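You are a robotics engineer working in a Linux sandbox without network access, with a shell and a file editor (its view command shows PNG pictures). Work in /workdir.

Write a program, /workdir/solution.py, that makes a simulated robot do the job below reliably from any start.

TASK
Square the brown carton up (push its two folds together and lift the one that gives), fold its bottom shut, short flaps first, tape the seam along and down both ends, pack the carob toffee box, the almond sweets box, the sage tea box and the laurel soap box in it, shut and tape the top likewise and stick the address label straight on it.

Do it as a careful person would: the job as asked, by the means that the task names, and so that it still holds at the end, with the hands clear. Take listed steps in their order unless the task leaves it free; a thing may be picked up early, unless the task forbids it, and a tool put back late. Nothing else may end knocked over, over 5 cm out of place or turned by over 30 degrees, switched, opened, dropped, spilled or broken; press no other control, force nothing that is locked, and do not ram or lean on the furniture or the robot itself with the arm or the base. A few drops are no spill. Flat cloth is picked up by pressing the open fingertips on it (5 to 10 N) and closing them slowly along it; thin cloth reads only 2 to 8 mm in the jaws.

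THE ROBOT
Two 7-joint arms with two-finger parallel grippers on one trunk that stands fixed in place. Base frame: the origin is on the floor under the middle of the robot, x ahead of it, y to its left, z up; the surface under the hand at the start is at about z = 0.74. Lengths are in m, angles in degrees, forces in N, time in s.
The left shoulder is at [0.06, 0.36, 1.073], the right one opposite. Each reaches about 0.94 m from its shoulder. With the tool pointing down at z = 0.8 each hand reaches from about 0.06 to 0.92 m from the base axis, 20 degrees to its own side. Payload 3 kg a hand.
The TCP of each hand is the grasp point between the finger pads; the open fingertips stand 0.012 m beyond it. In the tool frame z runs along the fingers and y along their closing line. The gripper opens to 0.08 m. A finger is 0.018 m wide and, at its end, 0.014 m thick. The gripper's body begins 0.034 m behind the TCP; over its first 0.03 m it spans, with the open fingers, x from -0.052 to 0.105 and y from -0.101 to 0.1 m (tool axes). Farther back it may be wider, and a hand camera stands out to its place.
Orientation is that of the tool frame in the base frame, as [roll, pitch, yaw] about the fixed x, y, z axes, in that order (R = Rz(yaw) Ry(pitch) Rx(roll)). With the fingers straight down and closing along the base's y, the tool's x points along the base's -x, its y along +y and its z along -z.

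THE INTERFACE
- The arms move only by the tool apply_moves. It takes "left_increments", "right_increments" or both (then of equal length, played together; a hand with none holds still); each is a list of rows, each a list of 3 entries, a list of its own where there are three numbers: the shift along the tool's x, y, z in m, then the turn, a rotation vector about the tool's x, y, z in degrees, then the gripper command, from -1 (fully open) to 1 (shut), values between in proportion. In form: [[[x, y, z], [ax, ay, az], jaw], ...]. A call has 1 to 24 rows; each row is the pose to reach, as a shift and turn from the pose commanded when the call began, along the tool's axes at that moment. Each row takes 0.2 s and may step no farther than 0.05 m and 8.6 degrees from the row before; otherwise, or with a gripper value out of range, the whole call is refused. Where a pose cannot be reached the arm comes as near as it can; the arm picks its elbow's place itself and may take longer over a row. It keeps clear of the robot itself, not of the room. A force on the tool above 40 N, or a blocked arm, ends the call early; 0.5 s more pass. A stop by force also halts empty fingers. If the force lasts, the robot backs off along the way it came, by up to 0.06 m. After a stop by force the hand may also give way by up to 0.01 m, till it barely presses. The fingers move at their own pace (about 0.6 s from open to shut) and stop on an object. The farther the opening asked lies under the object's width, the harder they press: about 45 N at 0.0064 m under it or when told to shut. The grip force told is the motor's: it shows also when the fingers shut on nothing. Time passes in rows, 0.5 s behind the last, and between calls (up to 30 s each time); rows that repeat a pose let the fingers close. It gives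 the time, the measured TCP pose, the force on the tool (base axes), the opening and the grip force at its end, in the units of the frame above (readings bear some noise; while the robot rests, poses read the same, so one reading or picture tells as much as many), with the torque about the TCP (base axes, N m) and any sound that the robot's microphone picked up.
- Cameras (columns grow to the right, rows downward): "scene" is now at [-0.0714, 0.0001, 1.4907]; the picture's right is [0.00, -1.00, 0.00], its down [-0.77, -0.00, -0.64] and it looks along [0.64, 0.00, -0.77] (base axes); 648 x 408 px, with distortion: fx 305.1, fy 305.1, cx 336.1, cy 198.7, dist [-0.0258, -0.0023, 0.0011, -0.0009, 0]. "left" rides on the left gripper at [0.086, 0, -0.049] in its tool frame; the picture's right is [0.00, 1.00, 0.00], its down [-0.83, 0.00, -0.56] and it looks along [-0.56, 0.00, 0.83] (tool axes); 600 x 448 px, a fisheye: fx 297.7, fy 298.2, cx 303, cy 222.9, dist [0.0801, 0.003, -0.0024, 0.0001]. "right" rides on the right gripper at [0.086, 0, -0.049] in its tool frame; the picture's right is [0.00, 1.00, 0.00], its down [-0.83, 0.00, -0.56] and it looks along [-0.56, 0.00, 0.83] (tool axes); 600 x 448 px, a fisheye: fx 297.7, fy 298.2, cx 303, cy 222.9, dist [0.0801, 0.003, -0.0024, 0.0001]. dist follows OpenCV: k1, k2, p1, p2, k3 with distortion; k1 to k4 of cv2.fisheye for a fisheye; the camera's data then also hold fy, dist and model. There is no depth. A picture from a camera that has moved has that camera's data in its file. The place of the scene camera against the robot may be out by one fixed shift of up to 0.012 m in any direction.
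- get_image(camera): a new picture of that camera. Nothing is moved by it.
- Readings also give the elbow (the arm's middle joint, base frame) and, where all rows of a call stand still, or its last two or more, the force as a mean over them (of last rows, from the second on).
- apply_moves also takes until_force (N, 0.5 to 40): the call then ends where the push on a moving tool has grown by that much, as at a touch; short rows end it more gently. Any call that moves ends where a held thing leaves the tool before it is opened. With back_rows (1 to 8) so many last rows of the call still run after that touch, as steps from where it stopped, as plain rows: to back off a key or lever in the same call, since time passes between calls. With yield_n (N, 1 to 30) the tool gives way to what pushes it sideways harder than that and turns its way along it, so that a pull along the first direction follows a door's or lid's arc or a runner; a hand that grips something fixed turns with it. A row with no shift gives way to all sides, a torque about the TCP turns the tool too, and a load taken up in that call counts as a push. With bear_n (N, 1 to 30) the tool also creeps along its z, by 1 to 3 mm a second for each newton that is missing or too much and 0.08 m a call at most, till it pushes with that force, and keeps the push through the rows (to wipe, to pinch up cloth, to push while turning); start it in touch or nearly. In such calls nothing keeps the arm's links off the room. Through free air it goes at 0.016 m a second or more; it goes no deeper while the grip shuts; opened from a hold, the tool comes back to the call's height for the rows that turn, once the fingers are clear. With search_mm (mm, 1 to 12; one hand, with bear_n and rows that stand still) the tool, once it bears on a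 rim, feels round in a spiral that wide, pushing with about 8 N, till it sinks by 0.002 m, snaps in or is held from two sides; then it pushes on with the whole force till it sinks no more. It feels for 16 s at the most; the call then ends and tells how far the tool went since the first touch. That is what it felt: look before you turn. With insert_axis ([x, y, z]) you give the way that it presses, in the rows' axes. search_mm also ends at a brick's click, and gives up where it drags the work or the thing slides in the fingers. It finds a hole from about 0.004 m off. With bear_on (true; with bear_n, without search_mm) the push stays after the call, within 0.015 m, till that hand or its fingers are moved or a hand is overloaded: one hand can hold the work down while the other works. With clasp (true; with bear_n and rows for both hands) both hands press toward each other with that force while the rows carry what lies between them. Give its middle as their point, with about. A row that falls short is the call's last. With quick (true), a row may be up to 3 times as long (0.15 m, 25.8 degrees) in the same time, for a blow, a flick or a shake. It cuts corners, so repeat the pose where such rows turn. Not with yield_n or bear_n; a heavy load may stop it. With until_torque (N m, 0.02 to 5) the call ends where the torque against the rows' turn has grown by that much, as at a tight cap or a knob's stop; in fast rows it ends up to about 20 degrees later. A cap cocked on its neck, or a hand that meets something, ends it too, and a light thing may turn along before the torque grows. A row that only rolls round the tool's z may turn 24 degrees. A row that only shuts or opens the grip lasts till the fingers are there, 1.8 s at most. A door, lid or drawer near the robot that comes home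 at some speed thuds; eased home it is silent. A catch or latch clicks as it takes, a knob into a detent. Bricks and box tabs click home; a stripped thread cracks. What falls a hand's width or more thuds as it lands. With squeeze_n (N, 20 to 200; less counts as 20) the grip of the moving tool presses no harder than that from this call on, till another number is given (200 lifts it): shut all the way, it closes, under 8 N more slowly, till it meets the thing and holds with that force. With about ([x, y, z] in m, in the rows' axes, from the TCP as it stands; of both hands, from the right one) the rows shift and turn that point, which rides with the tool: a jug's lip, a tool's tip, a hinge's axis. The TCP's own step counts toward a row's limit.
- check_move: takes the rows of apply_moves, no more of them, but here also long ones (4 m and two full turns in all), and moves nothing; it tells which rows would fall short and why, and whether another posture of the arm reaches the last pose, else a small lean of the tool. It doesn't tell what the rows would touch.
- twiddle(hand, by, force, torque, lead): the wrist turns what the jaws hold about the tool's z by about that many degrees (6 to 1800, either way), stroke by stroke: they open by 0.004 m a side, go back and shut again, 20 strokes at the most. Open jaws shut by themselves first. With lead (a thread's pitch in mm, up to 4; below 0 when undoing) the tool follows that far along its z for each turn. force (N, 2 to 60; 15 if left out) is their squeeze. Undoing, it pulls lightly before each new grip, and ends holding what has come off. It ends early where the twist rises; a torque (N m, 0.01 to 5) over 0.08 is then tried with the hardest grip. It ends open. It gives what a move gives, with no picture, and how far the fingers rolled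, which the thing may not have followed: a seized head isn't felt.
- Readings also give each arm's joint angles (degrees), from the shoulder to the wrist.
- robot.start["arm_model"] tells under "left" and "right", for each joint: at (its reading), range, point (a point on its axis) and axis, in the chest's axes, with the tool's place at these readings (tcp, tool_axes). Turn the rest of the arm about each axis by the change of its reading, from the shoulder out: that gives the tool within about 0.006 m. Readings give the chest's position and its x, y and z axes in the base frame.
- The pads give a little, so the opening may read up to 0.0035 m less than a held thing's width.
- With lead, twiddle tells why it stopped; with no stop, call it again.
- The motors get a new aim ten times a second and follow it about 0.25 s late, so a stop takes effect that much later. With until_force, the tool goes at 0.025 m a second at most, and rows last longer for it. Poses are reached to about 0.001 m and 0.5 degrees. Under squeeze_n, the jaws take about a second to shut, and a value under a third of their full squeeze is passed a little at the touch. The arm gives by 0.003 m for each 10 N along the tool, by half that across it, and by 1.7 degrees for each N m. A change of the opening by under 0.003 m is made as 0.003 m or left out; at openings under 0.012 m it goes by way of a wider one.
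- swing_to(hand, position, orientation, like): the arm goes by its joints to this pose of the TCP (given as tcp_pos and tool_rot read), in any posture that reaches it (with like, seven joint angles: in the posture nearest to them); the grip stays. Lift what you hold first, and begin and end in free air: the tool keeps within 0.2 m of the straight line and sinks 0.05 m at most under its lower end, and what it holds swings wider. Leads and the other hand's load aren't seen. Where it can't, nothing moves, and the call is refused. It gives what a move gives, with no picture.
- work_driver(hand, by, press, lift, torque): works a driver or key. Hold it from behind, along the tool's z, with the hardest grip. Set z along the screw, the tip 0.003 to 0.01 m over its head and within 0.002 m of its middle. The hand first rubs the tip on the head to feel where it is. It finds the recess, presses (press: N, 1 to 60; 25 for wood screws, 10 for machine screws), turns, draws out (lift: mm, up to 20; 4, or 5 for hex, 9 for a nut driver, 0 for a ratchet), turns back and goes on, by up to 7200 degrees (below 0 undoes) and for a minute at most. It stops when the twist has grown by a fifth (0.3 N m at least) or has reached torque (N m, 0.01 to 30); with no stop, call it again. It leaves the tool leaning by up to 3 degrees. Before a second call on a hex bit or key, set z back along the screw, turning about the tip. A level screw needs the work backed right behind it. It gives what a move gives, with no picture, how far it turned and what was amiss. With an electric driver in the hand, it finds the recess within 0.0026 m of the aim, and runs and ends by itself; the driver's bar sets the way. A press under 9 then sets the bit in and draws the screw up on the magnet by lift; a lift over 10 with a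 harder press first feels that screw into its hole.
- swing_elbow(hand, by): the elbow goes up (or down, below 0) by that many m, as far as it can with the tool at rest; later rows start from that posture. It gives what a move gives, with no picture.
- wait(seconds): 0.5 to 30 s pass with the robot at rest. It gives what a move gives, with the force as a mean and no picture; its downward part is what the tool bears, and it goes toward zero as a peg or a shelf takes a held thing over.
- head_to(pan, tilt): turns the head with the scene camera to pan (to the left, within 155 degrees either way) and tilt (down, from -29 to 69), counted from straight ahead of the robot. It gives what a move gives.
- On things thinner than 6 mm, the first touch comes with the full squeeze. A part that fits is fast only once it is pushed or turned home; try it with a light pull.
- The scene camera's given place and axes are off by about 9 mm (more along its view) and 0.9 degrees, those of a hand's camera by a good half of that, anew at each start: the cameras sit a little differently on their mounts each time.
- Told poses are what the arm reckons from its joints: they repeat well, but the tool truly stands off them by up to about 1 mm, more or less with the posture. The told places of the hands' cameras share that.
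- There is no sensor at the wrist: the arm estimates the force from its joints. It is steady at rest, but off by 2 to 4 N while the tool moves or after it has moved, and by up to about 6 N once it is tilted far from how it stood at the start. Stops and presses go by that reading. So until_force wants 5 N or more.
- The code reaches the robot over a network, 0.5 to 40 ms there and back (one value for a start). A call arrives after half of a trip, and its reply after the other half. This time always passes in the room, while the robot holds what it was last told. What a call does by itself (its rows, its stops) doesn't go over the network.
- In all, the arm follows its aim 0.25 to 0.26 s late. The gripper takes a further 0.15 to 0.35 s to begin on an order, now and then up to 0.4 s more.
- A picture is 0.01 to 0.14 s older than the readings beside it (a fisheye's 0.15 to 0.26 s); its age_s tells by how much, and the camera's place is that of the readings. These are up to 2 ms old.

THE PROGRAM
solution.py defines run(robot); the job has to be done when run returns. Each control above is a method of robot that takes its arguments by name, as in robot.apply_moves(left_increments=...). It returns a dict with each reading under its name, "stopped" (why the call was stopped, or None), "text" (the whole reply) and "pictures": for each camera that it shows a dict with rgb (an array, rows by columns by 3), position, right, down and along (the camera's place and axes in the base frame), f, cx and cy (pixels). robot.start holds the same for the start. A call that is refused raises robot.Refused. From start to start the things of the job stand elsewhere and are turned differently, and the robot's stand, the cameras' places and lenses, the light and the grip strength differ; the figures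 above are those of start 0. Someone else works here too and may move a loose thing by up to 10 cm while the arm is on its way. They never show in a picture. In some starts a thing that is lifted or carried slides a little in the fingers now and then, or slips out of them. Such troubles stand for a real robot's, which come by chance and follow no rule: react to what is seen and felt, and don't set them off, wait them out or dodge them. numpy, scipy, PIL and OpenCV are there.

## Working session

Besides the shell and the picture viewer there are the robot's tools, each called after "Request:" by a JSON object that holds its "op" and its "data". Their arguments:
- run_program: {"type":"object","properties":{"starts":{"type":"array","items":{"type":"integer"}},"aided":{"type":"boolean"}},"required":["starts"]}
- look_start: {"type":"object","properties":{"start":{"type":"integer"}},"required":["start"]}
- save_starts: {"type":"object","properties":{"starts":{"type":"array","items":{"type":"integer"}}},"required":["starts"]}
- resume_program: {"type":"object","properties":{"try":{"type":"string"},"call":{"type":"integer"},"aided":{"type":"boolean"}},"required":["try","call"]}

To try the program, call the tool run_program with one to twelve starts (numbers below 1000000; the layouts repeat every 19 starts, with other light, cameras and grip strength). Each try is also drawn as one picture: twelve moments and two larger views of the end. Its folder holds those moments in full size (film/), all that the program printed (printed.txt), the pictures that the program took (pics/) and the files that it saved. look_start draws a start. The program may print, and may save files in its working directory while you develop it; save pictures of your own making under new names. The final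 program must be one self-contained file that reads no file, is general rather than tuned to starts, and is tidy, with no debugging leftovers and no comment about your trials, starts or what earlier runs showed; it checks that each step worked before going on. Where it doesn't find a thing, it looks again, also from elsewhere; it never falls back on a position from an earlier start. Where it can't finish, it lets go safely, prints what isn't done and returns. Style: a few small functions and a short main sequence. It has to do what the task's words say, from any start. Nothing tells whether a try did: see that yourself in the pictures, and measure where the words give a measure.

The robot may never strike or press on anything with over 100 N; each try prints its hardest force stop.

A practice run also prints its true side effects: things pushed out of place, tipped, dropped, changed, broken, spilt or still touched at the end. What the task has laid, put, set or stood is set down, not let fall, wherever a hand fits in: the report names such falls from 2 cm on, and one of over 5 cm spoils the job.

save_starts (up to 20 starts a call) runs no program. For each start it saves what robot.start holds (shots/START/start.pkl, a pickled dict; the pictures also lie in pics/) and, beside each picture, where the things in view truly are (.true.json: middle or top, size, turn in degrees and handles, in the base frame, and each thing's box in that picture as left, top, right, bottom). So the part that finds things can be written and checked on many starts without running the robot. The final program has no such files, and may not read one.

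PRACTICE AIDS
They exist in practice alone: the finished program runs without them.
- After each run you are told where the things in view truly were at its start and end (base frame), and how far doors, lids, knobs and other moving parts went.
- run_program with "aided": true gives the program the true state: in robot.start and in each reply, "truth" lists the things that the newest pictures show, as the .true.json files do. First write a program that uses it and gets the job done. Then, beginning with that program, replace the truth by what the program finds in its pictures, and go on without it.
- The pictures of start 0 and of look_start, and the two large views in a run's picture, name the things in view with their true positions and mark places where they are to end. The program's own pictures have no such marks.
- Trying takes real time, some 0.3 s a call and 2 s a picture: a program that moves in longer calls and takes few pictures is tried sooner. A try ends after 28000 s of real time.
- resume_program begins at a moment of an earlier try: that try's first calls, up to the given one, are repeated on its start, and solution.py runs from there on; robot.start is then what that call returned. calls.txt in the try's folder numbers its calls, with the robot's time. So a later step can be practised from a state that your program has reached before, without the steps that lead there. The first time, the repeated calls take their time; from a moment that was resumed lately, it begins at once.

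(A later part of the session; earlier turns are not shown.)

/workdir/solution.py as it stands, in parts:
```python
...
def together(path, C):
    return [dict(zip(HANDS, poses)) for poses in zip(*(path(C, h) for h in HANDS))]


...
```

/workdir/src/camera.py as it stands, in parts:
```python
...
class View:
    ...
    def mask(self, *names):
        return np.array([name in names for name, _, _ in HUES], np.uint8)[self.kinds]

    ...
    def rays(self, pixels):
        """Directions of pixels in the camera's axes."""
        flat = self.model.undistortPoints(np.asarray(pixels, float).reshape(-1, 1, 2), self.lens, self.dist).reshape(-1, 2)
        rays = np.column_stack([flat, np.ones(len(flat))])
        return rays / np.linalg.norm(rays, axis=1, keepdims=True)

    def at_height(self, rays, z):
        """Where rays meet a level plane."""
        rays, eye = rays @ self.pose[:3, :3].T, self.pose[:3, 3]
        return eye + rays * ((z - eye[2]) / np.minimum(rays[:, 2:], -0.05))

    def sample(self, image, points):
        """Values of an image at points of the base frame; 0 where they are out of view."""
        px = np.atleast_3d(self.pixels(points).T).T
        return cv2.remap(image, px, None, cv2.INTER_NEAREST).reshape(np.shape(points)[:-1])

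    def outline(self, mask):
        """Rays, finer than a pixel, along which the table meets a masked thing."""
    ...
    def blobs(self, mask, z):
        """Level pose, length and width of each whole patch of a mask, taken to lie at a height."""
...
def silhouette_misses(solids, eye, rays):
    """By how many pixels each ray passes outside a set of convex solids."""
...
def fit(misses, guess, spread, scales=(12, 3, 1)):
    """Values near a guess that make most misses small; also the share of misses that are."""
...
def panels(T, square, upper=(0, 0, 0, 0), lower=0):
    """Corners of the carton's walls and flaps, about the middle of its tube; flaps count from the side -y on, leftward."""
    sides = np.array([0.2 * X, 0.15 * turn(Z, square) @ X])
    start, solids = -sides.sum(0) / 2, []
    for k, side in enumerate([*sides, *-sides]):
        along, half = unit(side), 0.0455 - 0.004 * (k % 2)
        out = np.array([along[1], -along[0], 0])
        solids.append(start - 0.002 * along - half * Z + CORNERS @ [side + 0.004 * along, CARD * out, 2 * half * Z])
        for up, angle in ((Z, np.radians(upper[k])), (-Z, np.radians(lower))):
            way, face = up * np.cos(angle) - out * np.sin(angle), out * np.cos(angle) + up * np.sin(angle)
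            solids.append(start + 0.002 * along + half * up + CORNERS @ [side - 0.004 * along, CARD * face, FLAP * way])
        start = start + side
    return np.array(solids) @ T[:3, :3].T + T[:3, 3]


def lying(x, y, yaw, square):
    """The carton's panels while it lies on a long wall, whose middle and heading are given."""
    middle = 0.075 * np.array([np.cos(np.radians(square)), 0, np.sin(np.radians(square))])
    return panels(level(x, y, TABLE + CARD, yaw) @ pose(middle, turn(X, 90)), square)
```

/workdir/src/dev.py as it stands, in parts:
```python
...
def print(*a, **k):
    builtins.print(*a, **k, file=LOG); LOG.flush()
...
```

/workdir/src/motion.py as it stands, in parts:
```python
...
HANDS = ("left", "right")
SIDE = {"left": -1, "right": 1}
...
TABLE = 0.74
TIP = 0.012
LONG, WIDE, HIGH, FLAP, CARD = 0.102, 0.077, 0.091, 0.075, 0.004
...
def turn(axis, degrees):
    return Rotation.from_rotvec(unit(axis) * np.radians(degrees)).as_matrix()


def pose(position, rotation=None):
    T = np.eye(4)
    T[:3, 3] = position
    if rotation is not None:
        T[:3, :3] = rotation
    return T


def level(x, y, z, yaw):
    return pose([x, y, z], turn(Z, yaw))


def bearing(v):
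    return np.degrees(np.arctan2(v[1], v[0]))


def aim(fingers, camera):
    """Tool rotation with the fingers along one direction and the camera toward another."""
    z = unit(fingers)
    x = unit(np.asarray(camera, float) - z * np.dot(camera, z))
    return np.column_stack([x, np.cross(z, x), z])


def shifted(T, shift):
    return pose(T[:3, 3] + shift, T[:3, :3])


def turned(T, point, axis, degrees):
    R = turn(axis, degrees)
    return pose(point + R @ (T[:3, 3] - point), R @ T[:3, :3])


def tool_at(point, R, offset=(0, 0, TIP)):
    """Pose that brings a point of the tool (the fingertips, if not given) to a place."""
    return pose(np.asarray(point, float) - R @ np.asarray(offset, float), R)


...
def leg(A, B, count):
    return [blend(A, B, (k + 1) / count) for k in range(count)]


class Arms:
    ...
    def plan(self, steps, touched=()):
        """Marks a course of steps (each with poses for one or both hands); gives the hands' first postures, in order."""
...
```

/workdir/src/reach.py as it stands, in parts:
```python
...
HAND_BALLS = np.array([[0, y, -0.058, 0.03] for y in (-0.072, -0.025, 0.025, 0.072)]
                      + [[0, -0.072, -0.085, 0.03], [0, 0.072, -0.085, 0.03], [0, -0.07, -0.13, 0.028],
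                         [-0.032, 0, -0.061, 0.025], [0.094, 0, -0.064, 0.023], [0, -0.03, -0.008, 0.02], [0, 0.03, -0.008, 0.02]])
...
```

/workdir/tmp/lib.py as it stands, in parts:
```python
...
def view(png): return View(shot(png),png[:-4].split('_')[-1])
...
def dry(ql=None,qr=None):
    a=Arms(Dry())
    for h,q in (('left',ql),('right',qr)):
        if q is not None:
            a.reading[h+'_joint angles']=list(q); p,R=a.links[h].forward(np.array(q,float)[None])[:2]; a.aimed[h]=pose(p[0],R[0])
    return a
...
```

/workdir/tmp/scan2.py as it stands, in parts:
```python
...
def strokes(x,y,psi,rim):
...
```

View /workdir/tmp/a.jpg

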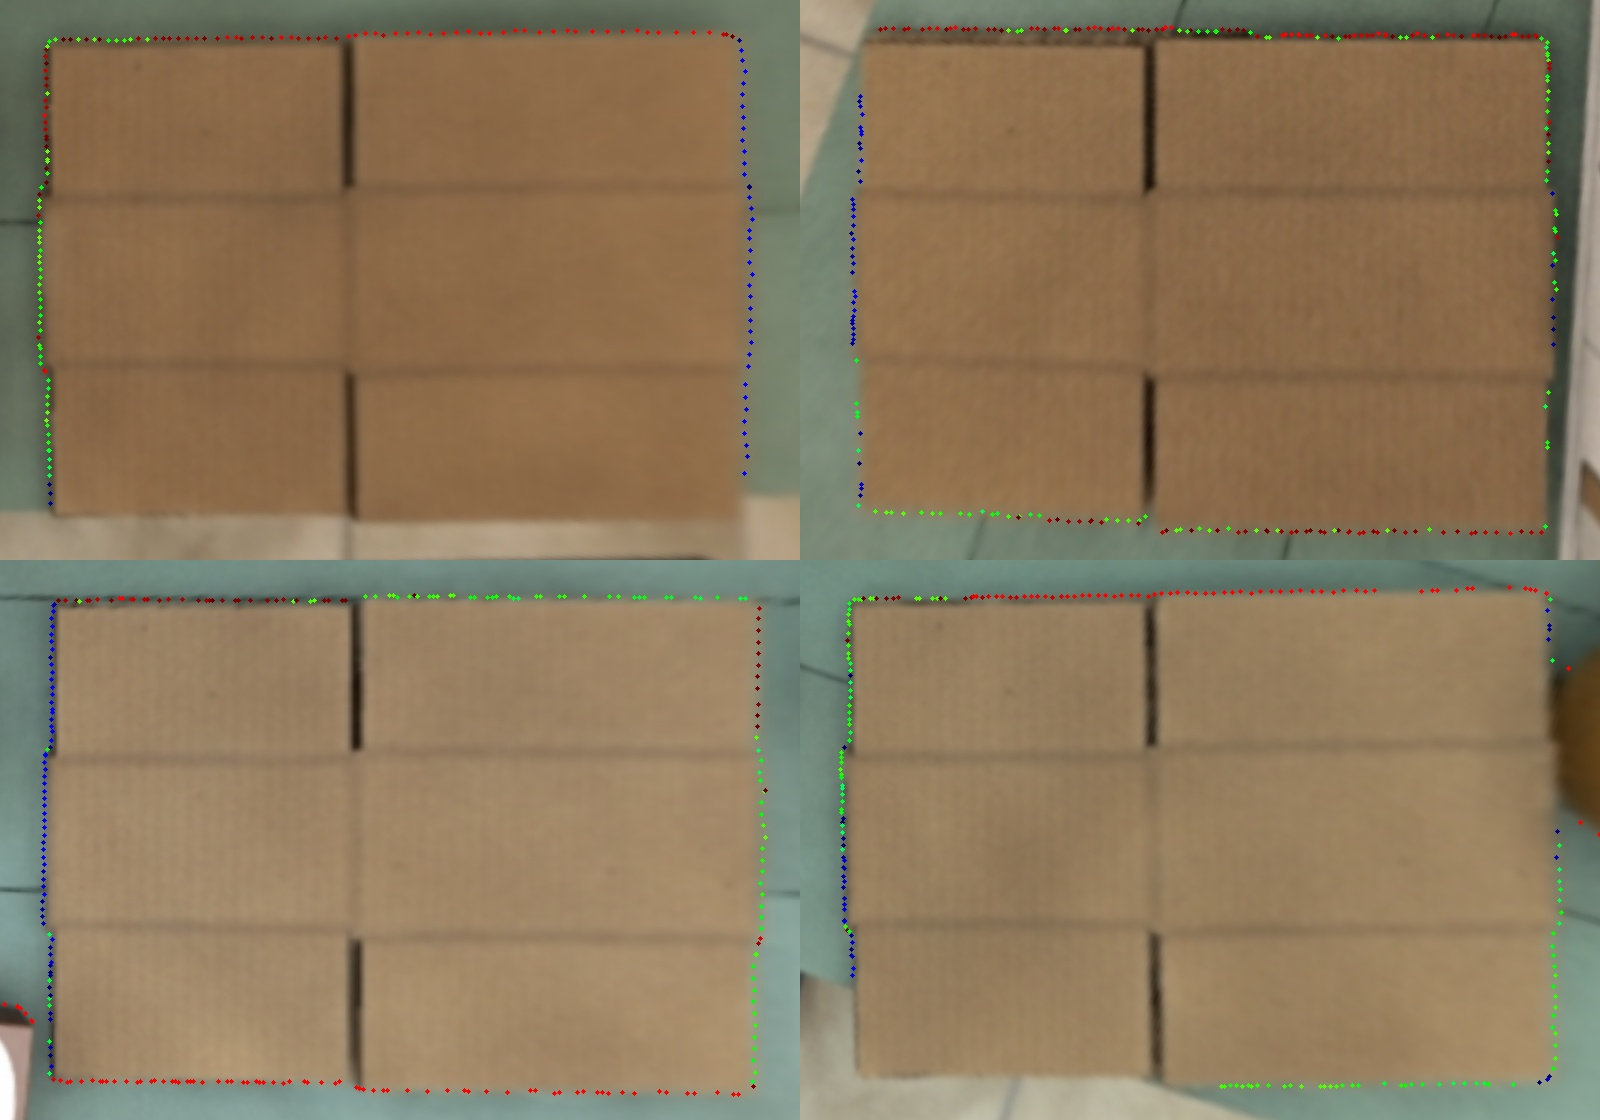

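```bash
cd /workdir && sed -i 's/solids.append(start - 0.002 \* along - half \* Z + CORNERS @ \[side + 0.004 \* along/solids.append(start - 0.001 * along - half * Z + CORNERS @ [side + 0.002 * along/; s/CARD \* face, FLAP \* way/CARD * face, (FLAP + 0.0015) * way/' src/camera.py
cat exp/e2.py; grep '^#' runs/007*/log.txt | sed -E 's/ [bflr][bt]-?0\.[0-9]//g; s/ apply//' | cut -c1-150 | head -14;  grep '^#' runs/021*/log.txt | sed -E 's/ [bflr][bt]-?0\.[0-9]//g; s/ apply//' | cut -c1-150 | head -26
```

```text
def main(r):
    a=Arms(r); a.opening.update(left=.04,right=.02)
    for k in range(7):
        a.move(right=shifted(a.aimed['right'],-Y*.015+Z*.006),step=.005)
    a.move(left=shifted(a.aimed['left'],Y*.03+Z*.03),right=shifted(a.aimed['right'],Z*.06))
    r.show('wall')
    a.rest(15)
    a.picture('scene')
#1 46s wait L[0.405 -0.013 0.754] F[0.4 6.3 0.3] w40 R[0.405 -0.381 0.754] F[-1.0 -8.6 1.2] w40 bw178.0 lw2.0 rw2.0
#2 47s L[0.406 -0.011 0.754] F[0.1 13.2 2.6] w40 R[0.405 -0.378 0.754] F[0.2 -19.9 3.4] w40 bw178.0 lw2.0 rw2.0
#3 48s L[0.406 -0.006 0.754] F[-0.5 24.1 5.7] w40 R[0.405 -0.373 0.760] F[-2.3 -28.3 0.5] w40 bw175.7 lw4.3 rw4.3
#4 49s L[0.406 -0.005 0.754] F[-0.4 26.3 6.2] w40 R[0.406 -0.372 0.766] F[-0.4 -29.9 1.7] w40 bw173.7 lw6.4 rw6.4
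#5 50s L[0.406 -0.006 0.753] F[0.4 24.9 5.2] w40 R[0.406 -0.371 0.776] F[-0.4 -22.1 2.1] w40 bw168.9 lw11.1 rw11.1
#6 51s L[0.406 -0.010 0.754] F[1.9 17.9 2.5] w40 R[0.405 -0.372 0.788] F[-0.4 -13.3 1.4] w40 bw164.3 lw15.8 rw15.8
#7 52s L[0.405 -0.012 0.754] F[1.0 10.9 0.3] w40 R[0.405 -0.371 0.807] F[0.1 -8.3 2.0] w40 bw159.4 lw20.6 rw20.6
#8 53s L[0.406 -0.013 0.754] F[-0.3 6.9 -1.8] w40 R[0.405 -0.359 0.833] F[-0.5 -5.4 1.0] w40 bw147.4 lw32.6 rw32.6
#9 54s L[0.406 -0.013 0.756] F[0.2 3.8 -1.8] w40 R[0.405 -0.334 0.862] F[-0.4 -3.2 1.4] w40 bw129.9 lw50.1 rw50.1
#10 55s L[0.405 -0.011 0.756] F[0.9 2.5 -0.7] w40 R[0.405 -0.302 0.883] F[-0.4 -2.9 1.2] w40 bw114.3 lw65.7 rw65.7
#11 57s L[0.406 -0.009 0.758] F[-1.2 5.8 1.4] w40 R[0.405 -0.264 0.895] F[1.1 -6.0 2.8] w40 bw97.2 lw82.8 rw82.8
#12 58s L[0.406 -0.007 0.756] F[0.3 12.3 -2.4] w40 R[0.405 -0.241 0.898] F[0.1 -14.3 4.8] w40 bw92.0 lw88.1 rw88.0
#13 pic scene bw91.9 lw88.1 rw88.1
#14 59s R[0.405 -0.268 0.895] F[0.1 -2.0 -0.3] w40 bw107.4 lw72.6 rw72.6
#1 35s wait L[0.620 0.330 0.884] F[-1.0 0.5 -2.0] w80 R[0.533 -0.232 0.993] F[1.0 -0.9 1.0] w80 bw178.0 lw2.0
#2 39s L[0.406 0.001 0.855] F[0.8 -0.4 0.2] w40 R[0.405 -0.373 0.862] F[-0.8 -1.1 0.8] w40 bw178.0 lw2.0
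#3 42s L[0.406 -0.000 0.756] F[-0.4 2.0 1.2] w40 R[0.405 -0.373 0.762] F[-0.2 -0.4 0.7] w40 bw178.0 lw2.0
#4 43s L[0.405 -0.015 0.756] F[0.0 3.4 0.5] w40 R[0.405 -0.358 0.762] F[-0.5 -2.9 1.2] w40 bw178.0 lw2.0
#5 44s L[0.406 -0.012 0.755] F[-1.0 9.3 1.7] w40 R[0.405 -0.353 0.762] F[0.1 -11.8 0.3] w41 bw178.0 lw2.0
#6 45s L[0.406 -0.008 0.755] F[-1.2 18.2 5.2] w40 R[0.405 -0.348 0.762] F[0.2 -21.8 -0.1] w43 bw178.0 lw2.0
#7 47s L[0.406 -0.006 0.755] F[-2.0 24.7 6.7] w40 R[0.406 -0.345 0.770] F[0.1 -26.7 0.6] w43 bw178.0 lw2.0
#8 48s L[0.406 -0.005 0.755] F[-1.8 25.3 6.5] w40 R[0.406 -0.345 0.777] F[1.1 -27.7 0.3] w43 bw178.0 lw2.0
#9 48s L[0.406 -0.005 0.755] F[-0.5 24.6 5.2] w40 R[0.406 -0.344 0.786] F[-0.5 -23.6 0.3] w43 bw178.0 lw2.0
#10 50s L[0.407 -0.006 0.755] F[0.1 22.9 6.4] w40 R[0.405 -0.345 0.799] F[-0.5 -18.7 0.9] w42 bw178.0 lw2.0
#11 51s L[0.407 -0.006 0.755] F[0.0 22.7 6.7] w40 R[0.405 -0.342 0.818] F[-0.4 -19.9 2.6] w42 bw178.0 lw2.0
#12 52s L[0.406 -0.003 0.754] F[-0.2 25.1 -2.0] w40 R[0.406 -0.334 0.843] F[1.6 -30.1 7.5] w43 bw178.0 lw2.0
#13 54s L[0.405 -0.010 0.756] F[1.2 5.6 -2.1] w40 R[0.406 -0.302 0.871] F[-0.9 -5.2 3.2] w41 bw127.9 lw52.1
#14 56s L[0.406 -0.010 0.757] F[-0.3 4.9 -2.6] w40 R[0.406 -0.270 0.892] F[-1.2 -4.5 3.2] w41 bw111.9 lw68.1
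#15 58s L[0.406 -0.007 0.757] F[-0.2 9.5 -2.2] w40 R[0.406 -0.240 0.902] F[-0.8 -10.6 8.8] w41 bw99.9 lw80.2
#16 59s L[0.406 -0.003 0.757] F[0.2 10.8 -2.6] w40 R[0.407 -0.223 0.904] F[-2.2 -10.3 14.8] w42 bw90.4 lw89.6
#17 60s L[0.406 0.007 0.756] F[0.0 4.2 -1.5] w40 R[0.407 -0.206 0.904] F[-0.7 -5.6 15.1] w41 bw83.5 lw96.5
#18 61s L[0.406 0.028 0.758] F[0.7 -0.1 0.8] w40 R[0.406 -0.191 0.900] F[-1.7 -3.8 8.2] w41 bw78.5 lw101.5
#19 64s L[0.406 0.128 0.907] F[-2.3 0.2 -0.6] w40 bw78.5 lw101.5
#20 66s R[0.406 -0.163 0.892] F[-0.5 -0.2 4.4] w41 bw67.1 lw112.9
#21 67s R[0.406 -0.138 0.877] F[0.3 -2.3 3.2] w40 bw55.2 lw124.8
#22 68s R[0.406 -0.117 0.860] F[-1.9 -7.0 8.9] w40 bw45.0 lw135.0
#23 69s R[0.407 -0.112 0.860] F[-0.2 -1.0 3.2] w41 bw45.0 lw135.0 stopped in row 3 (right hand): the force on the tool passed its limit at 48 N (the r
```

```bash
cd /workdir && cp src/strokes.py exp/old_strokes.py
cat > src/strokes.py <<'E'


FAST, BRISK, EASY, SLOW, CREEP = 0.04, 0.025, 0.015, 0.008, 0.004


def way(hand, pace, *poses, jaw=None):
    """Steps of one hand; the pace is in m a row."""
    return [{hand: T, "pace": pace, "jaws": {} if jaw is None else {hand: jaw}} for T in poses]


def both(stroke, *given):
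    """Steps of a stroke that the two hands make together."""
    return joined(*(stroke(hand, *given) for hand in HANDS))


def joined(one, other):
    return [{**a, **b, "jaws": {**a["jaws"], **b["jaws"]}} for a, b in zip(one, other)]


def leaning(C, point, out, tilt, edge=0):
    """Fingertips at a point of a frame, the wrist leaning toward the camera's side."""
    R = aim(-Z * np.cos(np.radians(tilt)) - out * np.sin(np.radians(tilt)), out)
    return C @ tool_at(point, R, (edge, 0, TIP))


def dragging(hand, F, G, press=0.004):
    """Fingertips press on the flat carton and take it from one level pose of its middle to another."""
    half = (bearing((np.linalg.inv(F) @ G)[:, 0])) / 2
    held = leaning(F @ level(0, 0, 0, -90 - half - bearing(F[:, 0])), [SIDE[hand] * 0.09, 0, 0.013 - press], SIDE[hand] * X, 5)
    track = [T @ np.linalg.inv(F) @ held for T in leg(F, G, 4)]
    return (way(hand, FAST, shifted(held, 0.12 * Z), shifted(held, 0.04 * Z), jaw=0.03) + way(hand, CREEP, held)
            + way(hand, 0.012, *track) + way(hand, EASY, shifted(track[-1], 0.03 * Z)) + way(hand, FAST, shifted(track[-1], 0.12 * Z)))


def backing(F, tilt, back=0.0, height=0.0):
    """The left fingers stand behind the fold that stays on the table."""
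    return leaning(F, [-0.102 - back, 0, height + 0.0005 + 0.018 * np.sin(np.radians(tilt))], -X, tilt, -FINGER)


def free_fold(angle, push, height):
    return np.array([0.202 + 0.15 * np.cos(np.radians(angle)) - push, 0, height + 0.15 * np.sin(np.radians(angle))])


def opening(F):
    """The hands push the two folds together, and the right one takes its fold up."""
    def step(pace, angle, push, tilt, back=0.0, height=0.0):
        right = leaning(F, free_fold(angle, push, height - 0.003), X, np.interp(angle, [10, 40], [-7, 0]), -FINGER)
        return joined(way("left", pace, backing(F, tilt, back, height), jaw=0.04), way("right", pace, right, jaw=0.04))
    rise = [(2, 0, 5), (2, 0.016, 5), (5, 0.021, 5), (8, 0.021, 5), (12, 0.018, 5), (17, 0.013, 5), (25, 0.009, 5), (35, 0.006, 8),
            (50, 0.004, 20), (65, 0.002, 23), (78, 0.002, 23), (60, -0.008, 23), (45, -0.02, 23)]
    return (step(FAST, 2, -0.015, 5, 0.015, 0.12) + step(BRISK, 2, -0.015, 5, 0.015, 0.04) + step(SLOW, 2, -0.015, 5, 0.015)
            + sum((step(0.006, *given) for given in rise), []) + way("right", BRISK, leaning(F, free_fold(45, -0.04, 0.1), X, 0)))


def straddling(F, angle, push, press, tilt=15, width=0.04):
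    """The right fingers astride the free fold: the outer one pushes it, the inner one holds it down."""
    t, k = np.radians([angle, tilt])
    edge = 0.002 * np.sin(t) if angle < 90 else 0.004 / np.tan(t / 2) - 0.002
    across = width / np.cos(k) if angle < 90 - tilt else width * np.sin(t + k) / np.sin(t)
    R = aim([-np.sin(k), 0, -np.cos(k)], -Y)
    return F @ tool_at(free_fold(angle, push + across - edge, 0.008 - press), R, (0, width / 2, TIP))


def overbending(F, angle):
    """Bends the carton's creases well past square, so that it rests about square."""
    first = straddling(F, angle, -0.015, -0.002)
    arc = [(angle, 0.002, 0, 0), (65, 0.004, 0, 0), (78, 0.004, 0.002, 0), (85, 0.004, 0.005, 0.004), (92, 0.003, 0.006, 0.016), (98, 0.002, 0.006, 0.04)]
    arc = arc[:1] + [given for given in arc[1:] if given[0] > angle]
    last = straddling(F, 78, 0, 0.003)
    return (joined(way("left", FAST, backing(F, 23, 0.01, 0.1), jaw=0.04), way("right", FAST, shifted(first, 0.08 * Z), jaw=0.04))
            + joined(way("left", SLOW, backing(F, 23, 0.01), *(backing(F, 23, given[3]) for given in arc)),
                     way("right", SLOW, first, *(straddling(F, *given[:3]) for given in arc)))
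            + way("left", FAST, backing(F, 10, 0.13, 0.17)) + way("right", SLOW, *(straddling(F, a, 0, 0.004) for a in (110, 122, 131, 120, 105, 90)), last)
            + way("right", SLOW, shifted(last, 0.006 * Z + 0.02 * F[:3, 0])) + way("right", FAST, shifted(last, 0.1 * Z + 0.08 * F[:3, 0])))


def rolling_over(hand, A, B, lean, half):
    """The hands clasp two walls and roll the carton a quarter turn about the line between them, from one middle to another."""
    def clasp(F, lean, spare, lift):
        T = leaning(np.eye(4), [SIDE[hand] * (half + spare), 0, 0], SIDE[hand] * X, 35, -FINGER)
        return shifted(F, lift * Z) @ turned(T, np.zeros(3), X, lean)
    top = max(A[2, 3], B[2, 3]) + 0.045
    arc = [clasp(F, lean - 15 * k, -0.003, top - F[2, 3]) for k, F in enumerate([A] + leg(A, B, 6))]
    end = lean - 90
    return (way(hand, FAST, clasp(A, lean / 2, 0.06, 0.17), clasp(A, lean, 0.04, 0.03), jaw=0.05) + way(hand, 0.01, clasp(A, lean, 0.02, 0))
            + way(hand, CREEP, clasp(A, lean, -0.003, 0)) + way(hand, EASY, *arc, clasp(B, end, -0.003, 0.015))
            + way(hand, CREEP, clasp(B, end, -0.003, 0)) + way(hand, 0.006, clasp(B, end, 0.02, 0)) + way(hand, FAST, clasp(B, end / 2, 0.06, 0.17)))


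def on_long_flap(hand, C, angle, inside, radius=0.056):
    """Fingertips on the inner or outer face of the hand's long flap, which stands at an angle from upright."""
    g, a, face = SIDE[hand], np.radians(angle), -0.002 if inside else 0.002
    point = [0, g * (WIDE - radius * np.sin(a) + face * np.cos(a)), radius * np.cos(a) + face * np.sin(a)]
    tilt = np.interp(angle, [-40, 40, 70], [10, 25, 40]) if hand == "right" else 10
    return leaning(C, point, g * Y, tilt, FINGER if inside or angle > 90 - tilt else -FINGER)


def splaying(hand, C):
    """Bends the long flaps outward, out of the way."""
    arc = [on_long_flap(hand, C, a, True) for a in (18, 0, -25, -50, -75, -100)]
    return way(hand, FAST, shifted(arc[0], 0.07 * Z), jaw=0.012) + way(hand, EASY, *arc, shifted(arc[-1], 0.13 * Z))


def short_folding(hand, C, dip):
    g = SIDE[hand]
    tips = [(-0.02, 0.12, 0), (-0.02, 0.051, 0), (0.01, 0.051, 0), (0.03, 0.044, 0), (0.045, 0.026, 0), (0.055, 0.002, 3),
            (0.055, -dip, 3), (0.05, 0.1, 3)]
    poses = [leaning(C, [g * (LONG - u), 0, h], g * X, tilt, -FINGER) for u, h, tilt in tips]
    return way(hand, FAST, poses[0], jaw=0.012) + way(hand, EASY, *poses[1:6]) + way(hand, 0.005, poses[6]) + way(hand, EASY, poses[7])


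def long_folding(C):
    """The right hand brings its long flap over the short ones that the left holds down; then the left folds its own."""
    def sweep(hand):
        edge = [(WIDE + FLAP * np.sin(a), FLAP * np.cos(a) - 0.019) for a in np.radians([75, 60, 45, 30, 15])]
        rise = [leaning(C, [0, SIDE[hand] * n, h], SIDE[hand] * Y, 10, -FINGER) for n, h in edge]
        fold = [on_long_flap(hand, C, a, False, r) for a, r in ((10, 0.056), (40, 0.055), (70, 0.048), (96, 0.042))]
        return [shifted(rise[0], 0.11 * Z)] + rise + fold + [shifted(fold[-1], 0.11 * Z + 0.05 * SIDE[hand] * C[:3, 1])]
    right, left = sweep("right"), sweep("left")
    hold = [leaning(C, [0, n, h], -Y, 0) for n, h in ((-0.045, 0.12), (-0.045, 0.05), (-0.045, -0.006), (-0.057, 0.05))]
    return (way("right", FAST, right[0], jaw=0.012) + way("left", FAST, hold[0], jaw=0.08) + way("left", EASY, *hold[1:3]) + way("right", EASY, *right[1:9])
            + way("left", EASY, hold[3], left[0]) + way("right", EASY, right[9]) + way("left", EASY, *left[1:10], jaw=0.012)
            + joined(way("left", EASY, left[10]), way("right", EASY, right[10])))


ROLLER = np.array([0.142, -0.049, 0])
GRIP = pose([-0.036, -0.017, 0.004], aim([np.sin(np.radians(6)), 0, -np.cos(np.radians(6))], -X))


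def gunning(C, pace, *places):
    """Steps with the gun's roller at places (along the seam, above it, forward lean of the handle)."""
    spins = [turn(Y, lean) @ np.column_stack([-Z, -X, Y]) for _, _, lean in places]
    return way("right", pace, *(C @ pose([s, 0, h] - R @ ROLLER, R) @ GRIP for (s, h, _), R in zip(places, spins)))


def taping(C):
    """The stages of laying a strip up one end, along the seam and down the other end, while the left hand holds the carton."""
    hold = [leaning(C, place, -X, -15, -FINGER) for place in ((0.06, 0, 0.12), (0.06, 0, 0.02), (0.06, 0, -0.005), (0.08, -0.2, 0.05))]
    pin = [leaning(C, [-0.06, n, h], -X, 10) for n, h in ((-0.2, 0.1), (-0.08, 0.08), (0, 0.03), (0, 0.01), (0, -0.004), (0, 0.12))]
    return dict(
        near=way("left", EASY, *hold[:2], jaw=0.064) + way("left", 0.005, hold[2]) + gunning(C, EASY, (-0.16, 0.1, 0), (-0.135, -0.03, 0), (-0.125, -0.05, 0)),
        touch=gunning(C, CREEP, (-0.111, -0.05, 0)),
        up=gunning(C, 0.006, (-0.111, 0, 0), (-0.109, 0.007, 2), (-0.104, 0.011, 5), (-0.095, 0.01, 8), (-0.08, 0.009, 10)),
        along=way("left", BRISK, hold[1], hold[3]) + gunning(C, 0.01, (0.085, 0.009, 10)),
        over=way("left", FAST, *pin[:2]) + way("left", EASY, *pin[2:4]) + way("left", CREEP, pin[4])
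        + gunning(C, 0.006, (0.1, 0.009, 20), (0.106, 0.008, 35), (0.108, 0.005, 48), (0.107, -0.002, 55), (0.106, -0.01, 55)),
        down=gunning(C, 0.006, (0.106, -0.066, 55)),
        cut=gunning(C, CREEP, (0.108, -0.066, 47), (0.11, -0.066, 40)) + gunning(C, EASY, (0.14, -0.06, 38), (0.15, 0.1, 20)) + way("left", EASY, pin[5]))


def gun_balls():
    middles = [(-0.12, -0.017), (0.01, 0.009), (0.064, 0.009), (0.037, 0.036), (0.037, -0.018), (0.095, -0.02), (0.128, -0.036)]
    balls = np.array([[x, y, 0, 0.031] for x, y in middles])
    balls[:, :3] = (balls[:, :3] - GRIP[:3, 3]) @ GRIP[:3, :3]
    return np.vstack([HAND_BALLS, balls])
E
sed -i 's/^TIP = 0.012$/TIP, FINGER = 0.012, 0.009/' src/motion.py
cat > tmp/scan6.py <<'E'
exec(open('tmp/lib.py').read())
import itertools
a=dry([12,10,5,105,0,63,19],[12,10,5,105,0,63,19])
def mark(st,gun=False):
    a.links['right'].load=gun_balls() if gun else HAND_BALLS
    try: return max(-9,a.plan(st)[0])
    except Exception as e: return -9.9
if sys.argv[1]=='stand':
  for (x,y) in ((.47,-.1),(.44,-.22),(.5,-.2)):
    for h0 in (-90,-110,-130):
        print(x,y,h0,*['%d:%5.2f'%(l,mark(both(rolling_over,level(x-.03,y-.03,.819,h0),level(x,y,.8645,-130),l,.104))) for l in (20,35,45,55,70)],flush=True)
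else:
  for psi in map(int,sys.argv[2:]):
   for x,y in itertools.product((.40,.45,.50,.55),(0,-.1,-.2,-.3)):
    row=[]
    for rim in (.907,.833):
        C=level(x,y,rim,psi+90)
        row+=[mark(both(splaying,C)),mark(both(short_folding,C,.014)),mark(long_folding(C)),mark(sum(taping(C).values(),[]),True)]
    row+=[mark(both(rolling_over,level(x,y,.8615,psi-180),level(x,y,.845,psi-180),70,.079)),mark(both(rolling_over,level(x,y,.844,psi-180),level(x,y,.7925,psi-180),60,.079))]
    print(psi,x,'%.1f'%y,*['%5.2f'%m for m in row],'OK' if min(row)>0.05 else '',flush=True)
E
(OMP_NUM_THREADS=1 python3 tmp/scan6.py stand; OMP_NUM_THREADS=1 python3 tmp/scan6.py w 125) > tmp/s1.txt 2>&1 & OMP_NUM_THREADS=1 python3 tmp/scan6.py w 140 155 > tmp/s2.txt 2>&1; wait; cat tmp/s1.txt tmp/s2.txt
```

```text
0.47 -0.1 -90 20:-9.00 35: 0.08 45:-1.52 55:-9.00 70:-9.00
0.47 -0.1 -110 20:-9.00 35:-9.00 45:-9.00 55:-9.00 70:-9.00
0.47 -0.1 -130 20:-9.00 35:-9.00 45:-9.00 55:-9.00 70:-9.00
0.44 -0.22 -90 20:-9.00 35:-9.00 45:-3.59 55:-2.19 70:-9.00
0.44 -0.22 -110 20:-9.00 35:-9.00 45:-9.00 55:-9.00 70:-9.00
0.44 -0.22 -130 20:-9.00 35:-9.00 45:-9.00 55:-9.00 70:-9.90
0.5 -0.2 -90 20:-9.00 35:-9.00 45:-9.00 55:-9.00 70:-9.00
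0.5 -0.2 -110 20:-9.00 35:-9.00 45:-9.00 55:-9.00 70:-9.00
0.5 -0.2 -130 20:-9.00 35:-9.00 45:-9.00 55:-9.00 70:-9.00
125 0.4 0.0  0.41 -0.11  0.44  0.08  0.40  0.33  0.41  0.16 -7.14 -7.90 
125 0.4 -0.1  0.64  0.19  0.39  0.10  0.64  0.35  0.24  0.28 -1.73  0.64 
125 0.4 -0.2  0.64 -0.02  0.45 -0.73  0.56 -5.44  0.12 -0.44  0.30  0.63 
125 0.4 -0.3  0.49 -0.99  0.31 -0.71  0.41 -9.00 -0.04 -0.31  0.77  0.64 
125 0.45 0.0  0.64 -0.14  0.45  0.39  0.64  0.39  0.45  0.45 -2.34  0.05 
125 0.45 -0.1  0.64  0.39  0.38 -0.47  0.64  0.39  0.28  0.24  0.62  0.87 
125 0.45 -0.2  0.63  0.39  0.19 -0.15  0.53  0.28  0.45 -0.23  0.82  0.82 
125 0.45 -0.3  0.53  0.35 -0.05 -0.41  0.43  0.17 -0.05  0.12  0.82  0.74 
125 0.5 0.0  0.64  0.35  0.45  0.45  0.64  0.39  0.45  0.43 -0.02  0.47 
125 0.5 -0.1  0.64  0.32  0.41  0.27  0.64  0.39  0.35 -0.20  0.14  0.46 
125 0.5 -0.2  0.61  0.39  0.20  0.10  0.53  0.39  0.45  0.16  0.77  0.93 OK
125 0.5 -0.3  0.19 -9.90 -0.01 -9.90  0.19  0.33  0.10 -9.90  0.96  0.77 
125 0.55 0.0  0.64  0.39  0.45 -9.90  0.64  0.39  0.45 -9.90  0.54  0.53 
125 0.55 -0.1  0.64  0.23  0.45 -9.90  0.64  0.32  0.45  0.20  0.66  0.51 
125 0.55 -0.2  0.62  0.39  0.45 -0.20  0.56  0.39  0.45  0.13  0.95  0.95 
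125 0.55 -0.3  0.48 -9.90  0.21 -9.90  0.54 -9.90  0.38 -9.90  0.57  0.99 
140 0.4 0.0  0.39  0.39  0.40  0.35  0.41  0.39  0.15  0.11 -7.48 -1.94 
140 0.4 -0.1  0.60  0.23  0.19 -0.70  0.53  0.39  0.16  0.19  0.50  0.77 
140 0.4 -0.2  0.53  0.17  0.11 -1.18  0.52 -0.02 -0.03 -0.67  0.71  0.52 
140 0.4 -0.3  0.42  0.18 -0.44 -9.90  0.21 -0.05 -0.63 -0.93 -0.25 -0.09 
140 0.45 0.0  0.64  0.39  0.39  0.33  0.64  0.39  0.28  0.17 -2.11 -2.03 
140 0.45 -0.1  0.58  0.39  0.18 -1.27  0.52  0.39  0.45 -0.06  0.47  0.34 
140 0.45 -0.2  0.45  0.33 -0.08 -0.85  0.13  0.39  0.10 -0.80  0.35  0.25 
140 0.45 -0.3  0.62  0.31 -0.80 -9.90  0.64  0.39 -0.30 -9.90  0.57  0.63 
140 0.5 0.0  0.64  0.39  0.45 -9.90  0.64  0.39  0.45 -9.90 -1.98 -2.03 
140 0.5 -0.1  0.58  0.39  0.45 -1.22  0.54  0.39  0.45 -1.04  0.75  0.79 
140 0.5 -0.2  0.05  0.39  0.19 -1.12  0.37  0.39  0.32 -1.03  0.92  0.66 
140 0.5 -0.3 -0.71  0.39 -0.28 -9.90 -0.24  0.39  0.06 -9.90  0.93  0.46 
140 0.55 0.0  0.64  0.39  0.45 -9.90  0.64  0.39  0.45 -9.90  0.95  0.65 
140 0.55 -0.1  0.61  0.39  0.45 -9.90  0.58  0.39  0.27 -9.90  0.02  0.08 
140 0.55 -0.2  0.42  0.39  0.39 -9.90  0.56  0.39  0.34 -9.90  0.98  0.58 
140 0.55 -0.3 -0.23 -9.90  0.05 -9.90  0.22 -9.90  0.17 -9.90  0.68  0.66 
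155 0.4 0.0  0.55  0.39  0.22 -0.37  0.53  0.39  0.25 -0.25 -3.78 -3.46 
155 0.4 -0.1  0.46  0.39 -0.04 -1.27  0.15  0.16  0.23 -0.49  0.24 -0.07 
155 0.4 -0.2  0.11  0.38 -0.77 -1.30 -0.17  0.22 -0.58 -0.82  0.31  0.07 
155 0.4 -0.3 -0.65  0.32 -1.19 -9.90  0.23  0.26 -0.89 -9.90 -1.01 -0.84 
155 0.45 0.0  0.58  0.39  0.45 -9.90  0.56  0.39  0.28 -9.90 -1.90 -2.06 
155 0.45 -0.1 -0.02  0.39  0.06 -1.39  0.46  0.39  0.28 -1.26  0.37  0.14 
155 0.45 -0.2 -0.54  0.39 -0.47 -1.54 -0.55  0.38 -0.15 -1.44  0.37 -1.42 
155 0.45 -0.3 -1.32  0.39 -1.22 -9.90 -0.94  0.34 -0.70 -9.90 -0.12 -0.18 
155 0.5 0.0  0.60  0.39  0.45 -9.90  0.59  0.39  0.29 -9.90  0.80 -2.60 
155 0.5 -0.1  0.52  0.39  0.25 -9.90  0.53  0.39  0.40 -9.90 -2.02 -2.27 
155 0.5 -0.2 -0.81  0.39 -0.13 -2.05 -0.25  0.39  0.08 -2.11  0.28 -2.46 
155 0.5 -0.3 -1.37  0.39 -0.66 -9.90 -0.01  0.39 -0.47 -9.90  0.71  0.27 
155 0.55 0.0  0.63  0.39  0.25 -9.90  0.61  0.39  0.28 -9.90 -9.00 -9.00 
155 0.55 -0.1  0.22  0.39  0.11 -9.90  0.64  0.39  0.05 -9.90 -2.35 -2.43 
155 0.55 -0.2 -0.28  0.39  0.15 -9.90  0.07  0.39  0.15 -9.90  0.50 -0.90 
155 0.55 -0.3 -0.78  0.12 -0.60 -9.90 -0.59  0.31 -0.18 -9.90  0.45  0.50 
```

```bash
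cd /workdir
cat > src/sight.py <<'E'


BOXES = {"sage tea box": (0.07, 0.048, 0.04), "almond sweets box": (0.08, 0.052, 0.036),
         "carob toffee box": (0.08, 0.05, 0.032), "laurel soap box": (0.075, 0.05, 0.03)}
LABEL_HEIGHT, GUN_HEIGHT = 0.815, 0.769
GRID = np.stack(np.meshgrid(np.arange(0.1, 1.2, 0.005), np.arange(-1.0, 0.8, 0.005), [TABLE], indexing="ij"), -1)[:, :, 0]


def placed(T, points):
    return np.asarray(points, float) @ T[:3, :3].T + T[:3, 3]


def white_patches(view, z, length, width, slack):
    """Poses of the white patches of about a size, the best match first."""
    white = (view.light > 0.2) & (view.mask("table") == 0)
    patches = [(max(abs(a / length - 1), abs(b / width - 1)), T) for T, a, b in view.blobs(white.astype(np.uint8), z)]
    return [T for off, T in sorted(patches, key=lambda patch: patch[0]) if off < slack]


def find_box(view, name, slack=0.16, floor=TABLE):
    """The middle of a box's top, known by the white oval on it and the colour around that."""
    length, width, height = BOXES[name]
    ring = [[r * length * np.cos(a), r * width * np.sin(a), 0] for r in (0.48, 0.55, 0.62, 0.7) for a in np.arange(0, 6.28, 0.2)]
    for T in white_patches(view, floor + height, 0.89 * length, 0.76 * width, slack):
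        votes = {other: view.sample(view.mask(other), placed(T, ring)).sum() for other in BOXES}
        if max(votes, key=votes.get) == name and votes[name] > 6:
            return T


def find_label(view, slack=0.12):
    """The middle of the label on its feeder, x toward the feeder's back."""
    for T in white_patches(view, LABEL_HEIGHT, 0.132, 0.088, slack):
        behind, before = (np.median(view.sample(view.light, placed(T, [[s * 0.068, y, 0] for y in (-0.02, 0, 0.02)]))) for s in (1, -1))
        if min(behind, before) < -0.3:
            return T if T[0, 0] > 0 else T @ level(0, 0, 0, 180)


def find_gun(view):
    """The tape gun lying on its side, known by its round red hub and its red handle."""
    red = view.mask("red")
    for hub, a, b in view.blobs(red, GUN_HEIGHT + 0.026):
        if 0.058 < b <= a < 0.082:
            points = view.at_height(view.rays(np.argwhere(cv2.erode(red, np.ones((2, 2))))[:, ::-1] - 0.5), GUN_HEIGHT + 0.005) - hub[:3, 3]
            points = points[np.abs(np.hypot(*points.T[:2]) - 0.13) < 0.06, :2]
            if len(points) > 30:
                middle = np.median(points, 0)
                yaw = bearing(-middle) - np.degrees(np.arcsin(0.026 / np.linalg.norm(middle)))
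                return level(*hub[:2, 3], GUN_HEIGHT, yaw) @ pose([-0.037, -0.009, 0])


def find_table(view):
    """The corners of the table's top."""
    green = cv2.morphologyEx(view.sample(view.mask("table"), GRID), cv2.MORPH_CLOSE, np.ones((3, 3)))
    green = cv2.morphologyEx(green, cv2.MORPH_OPEN, np.ones((15, 15)))
    return cv2.convexHull(GRID[green > 0][:, :2].astype(np.float32)) if green.sum() > 4000 else None


def inside(table, point):
    return cv2.pointPolygonTest(table, (float(point[0]), float(point[1])), True)


def find_leaflet(view, table):
    """The middle of the leaflet's foot: the longest straight edge between something pale and the table, well inside that."""
    points = view.at_height(view.outline(view.mask("grey") & (view.light > -0.1)), TABLE)
    points = points[[inside(table, p) > 0.03 for p in points]]
    lines = [(np.abs((points - p) @ turn(Z, yaw)[:, 0]) < 0.008, yaw) for p in points[::2] for yaw in range(-45, 46, 2)]
    on, yaw = max(lines, key=lambda line: line[0].sum(), default=(np.zeros(0), 0))
    if on.sum() > 12:
        local = points[on] @ turn(Z, yaw)
        return level(0, 0, TABLE, yaw) @ pose([np.median(local[:, 0]), np.percentile(local[:, 1], [3, 97]).mean(), 0])


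def fit_carton(views, shape, guess, spread):
    """Values of a shape that match the carton's outline in the views, and the share of the outline that they explain."""
    middle = shape(*guess).mean((0, 1))
    edges = [view.outline(view.mask("card")) for view in views]
    edges = [rays[silhouette_misses(shape(*guess), view.pose, rays) < 30 / np.linalg.norm(view.pose[:3, 3] - middle)] for view, rays in zip(views, edges)]
    return fit(lambda values: np.concatenate([silhouette_misses(shape(*values), view.pose, rays) for view, rays in zip(views, edges)]),
               np.array(guess, float), np.array(spread, float))


def find_flat(views):
    """The middle of the flat carton's lowest wall, x toward the fold that gives; the slots between the flaps tell which that is."""
    card = np.max([view.sample(view.mask("card"), GRID + 0.01 * Z) for view in views], 0)
    card = cv2.morphologyEx(cv2.morphologyEx(card, cv2.MORPH_CLOSE, np.ones((3, 3))), cv2.MORPH_OPEN, np.ones((13, 13)))
    rims = cv2.findContours(card, cv2.RETR_EXTERNAL, cv2.CHAIN_APPROX_SIMPLE)[0]
    rims = [GRID[rim[:, 0, 1], rim[:, 0, 0], :2].astype(np.float32) for rim in rims]
    for rim in sorted((r for r in rims if 0.04 < cv2.contourArea(r) < 0.12), key=lambda r: abs(cv2.contourArea(r) - 0.083)):
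        middle, sides, yaw = cv2.minAreaRect(rim)
        slots = [[[0.05 + x, y, 0.012] for x in np.arange(-0.008, 0.009, 0.002)] for y in (-0.1, -0.08, -0.06, 0.06, 0.08, 0.1)]
        options = []
        for yaw in yaw + 90 * (sides[0] < sides[1]) + np.array([0, 180]):
            values, share = fit_carton(views, lambda *v: lying(*v, 2), [*placed(level(*middle, 0, yaw), -0.075 * X)[:2], yaw], [0.05, 0.05, 10])
            F = level(*values[:2], TABLE, values[2])
            options.append((sum(np.ptp(view.sample(view.light, placed(F, slots)), axis=1).sum() for view in views), share, F))
        _, share, F = max(options, key=lambda option: option[0])
        if share > 0.5:
            return F
E
echo "exec(open('/workdir/src/sight.py').read())" >> tmp/lib.py
cat >> tmp/lib.py <<'E'
def truth(n):
    T={}
    for c in ('scene','left','right'):
        t=json.load(open(f'/workdir/shots/{n}/pics/000_{c}.true.json')); t=t if isinstance(t,list) else t.get('things',t); T.update({x['name']:x for x in t})
    return T
def err(P,t,off=0,mod=360):
    if P is None: return 'NONE'
    if t is None: return '?%.2f,%.2f,%d'%(*P[:2,3],bearing(P[:,0]))
    return '%d,%d,%d'%(*np.round((P[:2,3]-t['centre'][:2])*1000),round((bearing(P[:,0])-t['yaw']-off+mod/2)%mod-mod/2))
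E
cat > tmp/f1.py <<'E'
exec(open('tmp/lib.py').read())
import time
L={}
for n in range(19):
    v=view(f'shots/{n}/pics/000_scene.png'); T=truth(n); t0=time.time()
    tb=find_table(v); lf=find_leaflet(v,tb); g=find_gun(v); F=find_flat([v])
    print(n,*[k[:2]+':'+err(find_box(v,k),T.get(k),0,180) for k in BOXES],'lab:'+err(find_label(v),T.get('address label'),90),'gun:'+err(g,T.get('red tape gun')),'flat:'+err(F,T['brown carton']),'leaf:'+err(lf,None),'%.1fs'%(time.time()-t0))
    L[n]=dict(table=tb,leaflet=lf,gun=g,label=find_label(v))
pickle.dump(L,open('tmp/found.pkl','wb'))
E
python3 tmp/f1.py
```

```text
0 sa:-23,-8,-1 al:-23,-6,-1 ca:-24,-11,-1 la:-22,-7,-1 lab:-22,-11,-2 gun:?0.52,-0.65,-9 flat:-27,-14,0 leaf:?0.79,-0.25,-3 0.4s
1 sa:11,-12,1 al:9,-17,2 ca:12,-14,3 la:17,-13,0 lab:7,-12,-5 gun:20,-10,0 flat:14,-11,1 leaf:?0.86,-0.19,-7 0.3s
2 sa:-2,-12,-1 al:-2,-8,1 ca:-4,-10,-1 la:-1,-6,0 lab:1,-11,0 gun:-9,-23,-1 flat:-7,-12,-1 leaf:?0.71,-0.22,1 0.3s
3 sa:-1,14,2 al:-3,10,1 ca:1,11,1 la:-4,14,1 lab:-3,15,2 gun:?0.45,-0.54,9 flat:2,15,1 leaf:?0.72,-0.32,3 0.3s
4 sa:-10,10,2 al:-10,10,0 ca:-10,11,0 la:-11,11,0 lab:-13,11,0 gun:?0.43,-0.49,10 flat:-12,11,0 leaf:?0.69,-0.10,1 0.3s
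5 sa:-31,-13,-2 al:-32,-21,3 ca:-26,-13,-1 la:-32,-15,-2 lab:-38,-16,-1 gun:-39,-1,0 flat:-31,-9,0 leaf:?0.68,-0.30,5 0.3s
6 sa:-7,-2,-3 al:-6,-3,1 ca:-5,-2,0 la:-6,-3,1 lab:-9,-2,-1 gun:?0.60,-0.62,-14 flat:-7,-1,0 leaf:?0.79,-0.38,-3 0.3s
7 sa:-21,12,1 al:-15,10,0 ca:-15,12,1 la:-16,15,1 lab:-22,15,2 gun:?0.52,-0.52,9 flat:-13,20,0 leaf:?0.79,-0.18,1 0.5s
8 sa:9,3,-2 al:9,4,1 ca:9,5,0 la:7,5,-1 lab:8,6,2 gun:?0.54,-0.52,-5 flat:7,8,-1 leaf:?0.72,-0.16,-1 0.3s
9 sa:14,10,2 al:5,10,1 ca:8,7,1 la:8,11,2 lab:14,15,0 gun:21,-2,0 flat:14,5,1 leaf:?0.75,-0.21,3 0.3s
10 sa:-9,-2,0 al:-11,0,0 ca:-10,0,1 la:-10,0,0 lab:-8,1,0 gun:-5,-2,0 flat:-7,-2,0 leaf:?0.80,-0.16,1 0.3s
11 sa:-1,9,2 al:2,10,-1 ca:0,9,-1 la:2,10,-2 lab:-2,7,1 gun:-13,21,-2 flat:-3,12,0 leaf:?0.73,-0.16,-5 0.3s
12 sa:8,20,2 al:4,19,1 ca:7,17,2 la:10,23,2 lab:13,20,-1 gun:?0.65,-0.57,-11 flat:7,15,0 leaf:?0.82,-0.24,-1 0.3s
13 sa:-5,5,0 al:-7,5,0 ca:-7,4,1 la:-6,7,2 lab:-4,8,1 gun:?0.55,-0.54,0 flat:-5,3,0 leaf:?0.77,-0.24,15 0.3s
14 sa:8,-8,-1 al:6,-7,0 ca:6,-8,0 la:8,-6,-1 lab:10,-7,0 gun:6,-13,-1 flat:8,-9,0 leaf:?0.59,-0.24,-10 0.3s
15 sa:-14,-18,1 al:-10,-18,1 ca:-11,-16,1 la:-9,-16,-1 lab:-10,-14,-1 gun:-1,-15,-1 flat:-6,-15,1 leaf:?0.74,-0.19,-5 0.4s
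16 sa:-23,1,0 al:-22,4,-2 ca:-23,3,2 la:-24,2,-5 lab:-19,2,0 gun:-35,5,0 flat:-27,1,0 leaf:?0.86,-0.44,1 0.3s
17 sa:9,-2,0 al:9,-3,0 ca:11,-2,1 la:8,-2,0 lab:8,0,0 gun:16,1,0 flat:12,-2,1 leaf:?0.74,-0.30,-7 0.3s
18 sa:3,-4,1 al:1,-4,-1 ca:3,-6,1 la:2,-4,1 lab:3,-2,0 gun:?0.56,-0.58,7 flat:6,-7,1 leaf:?0.82,-0.34,1 0.3s
```

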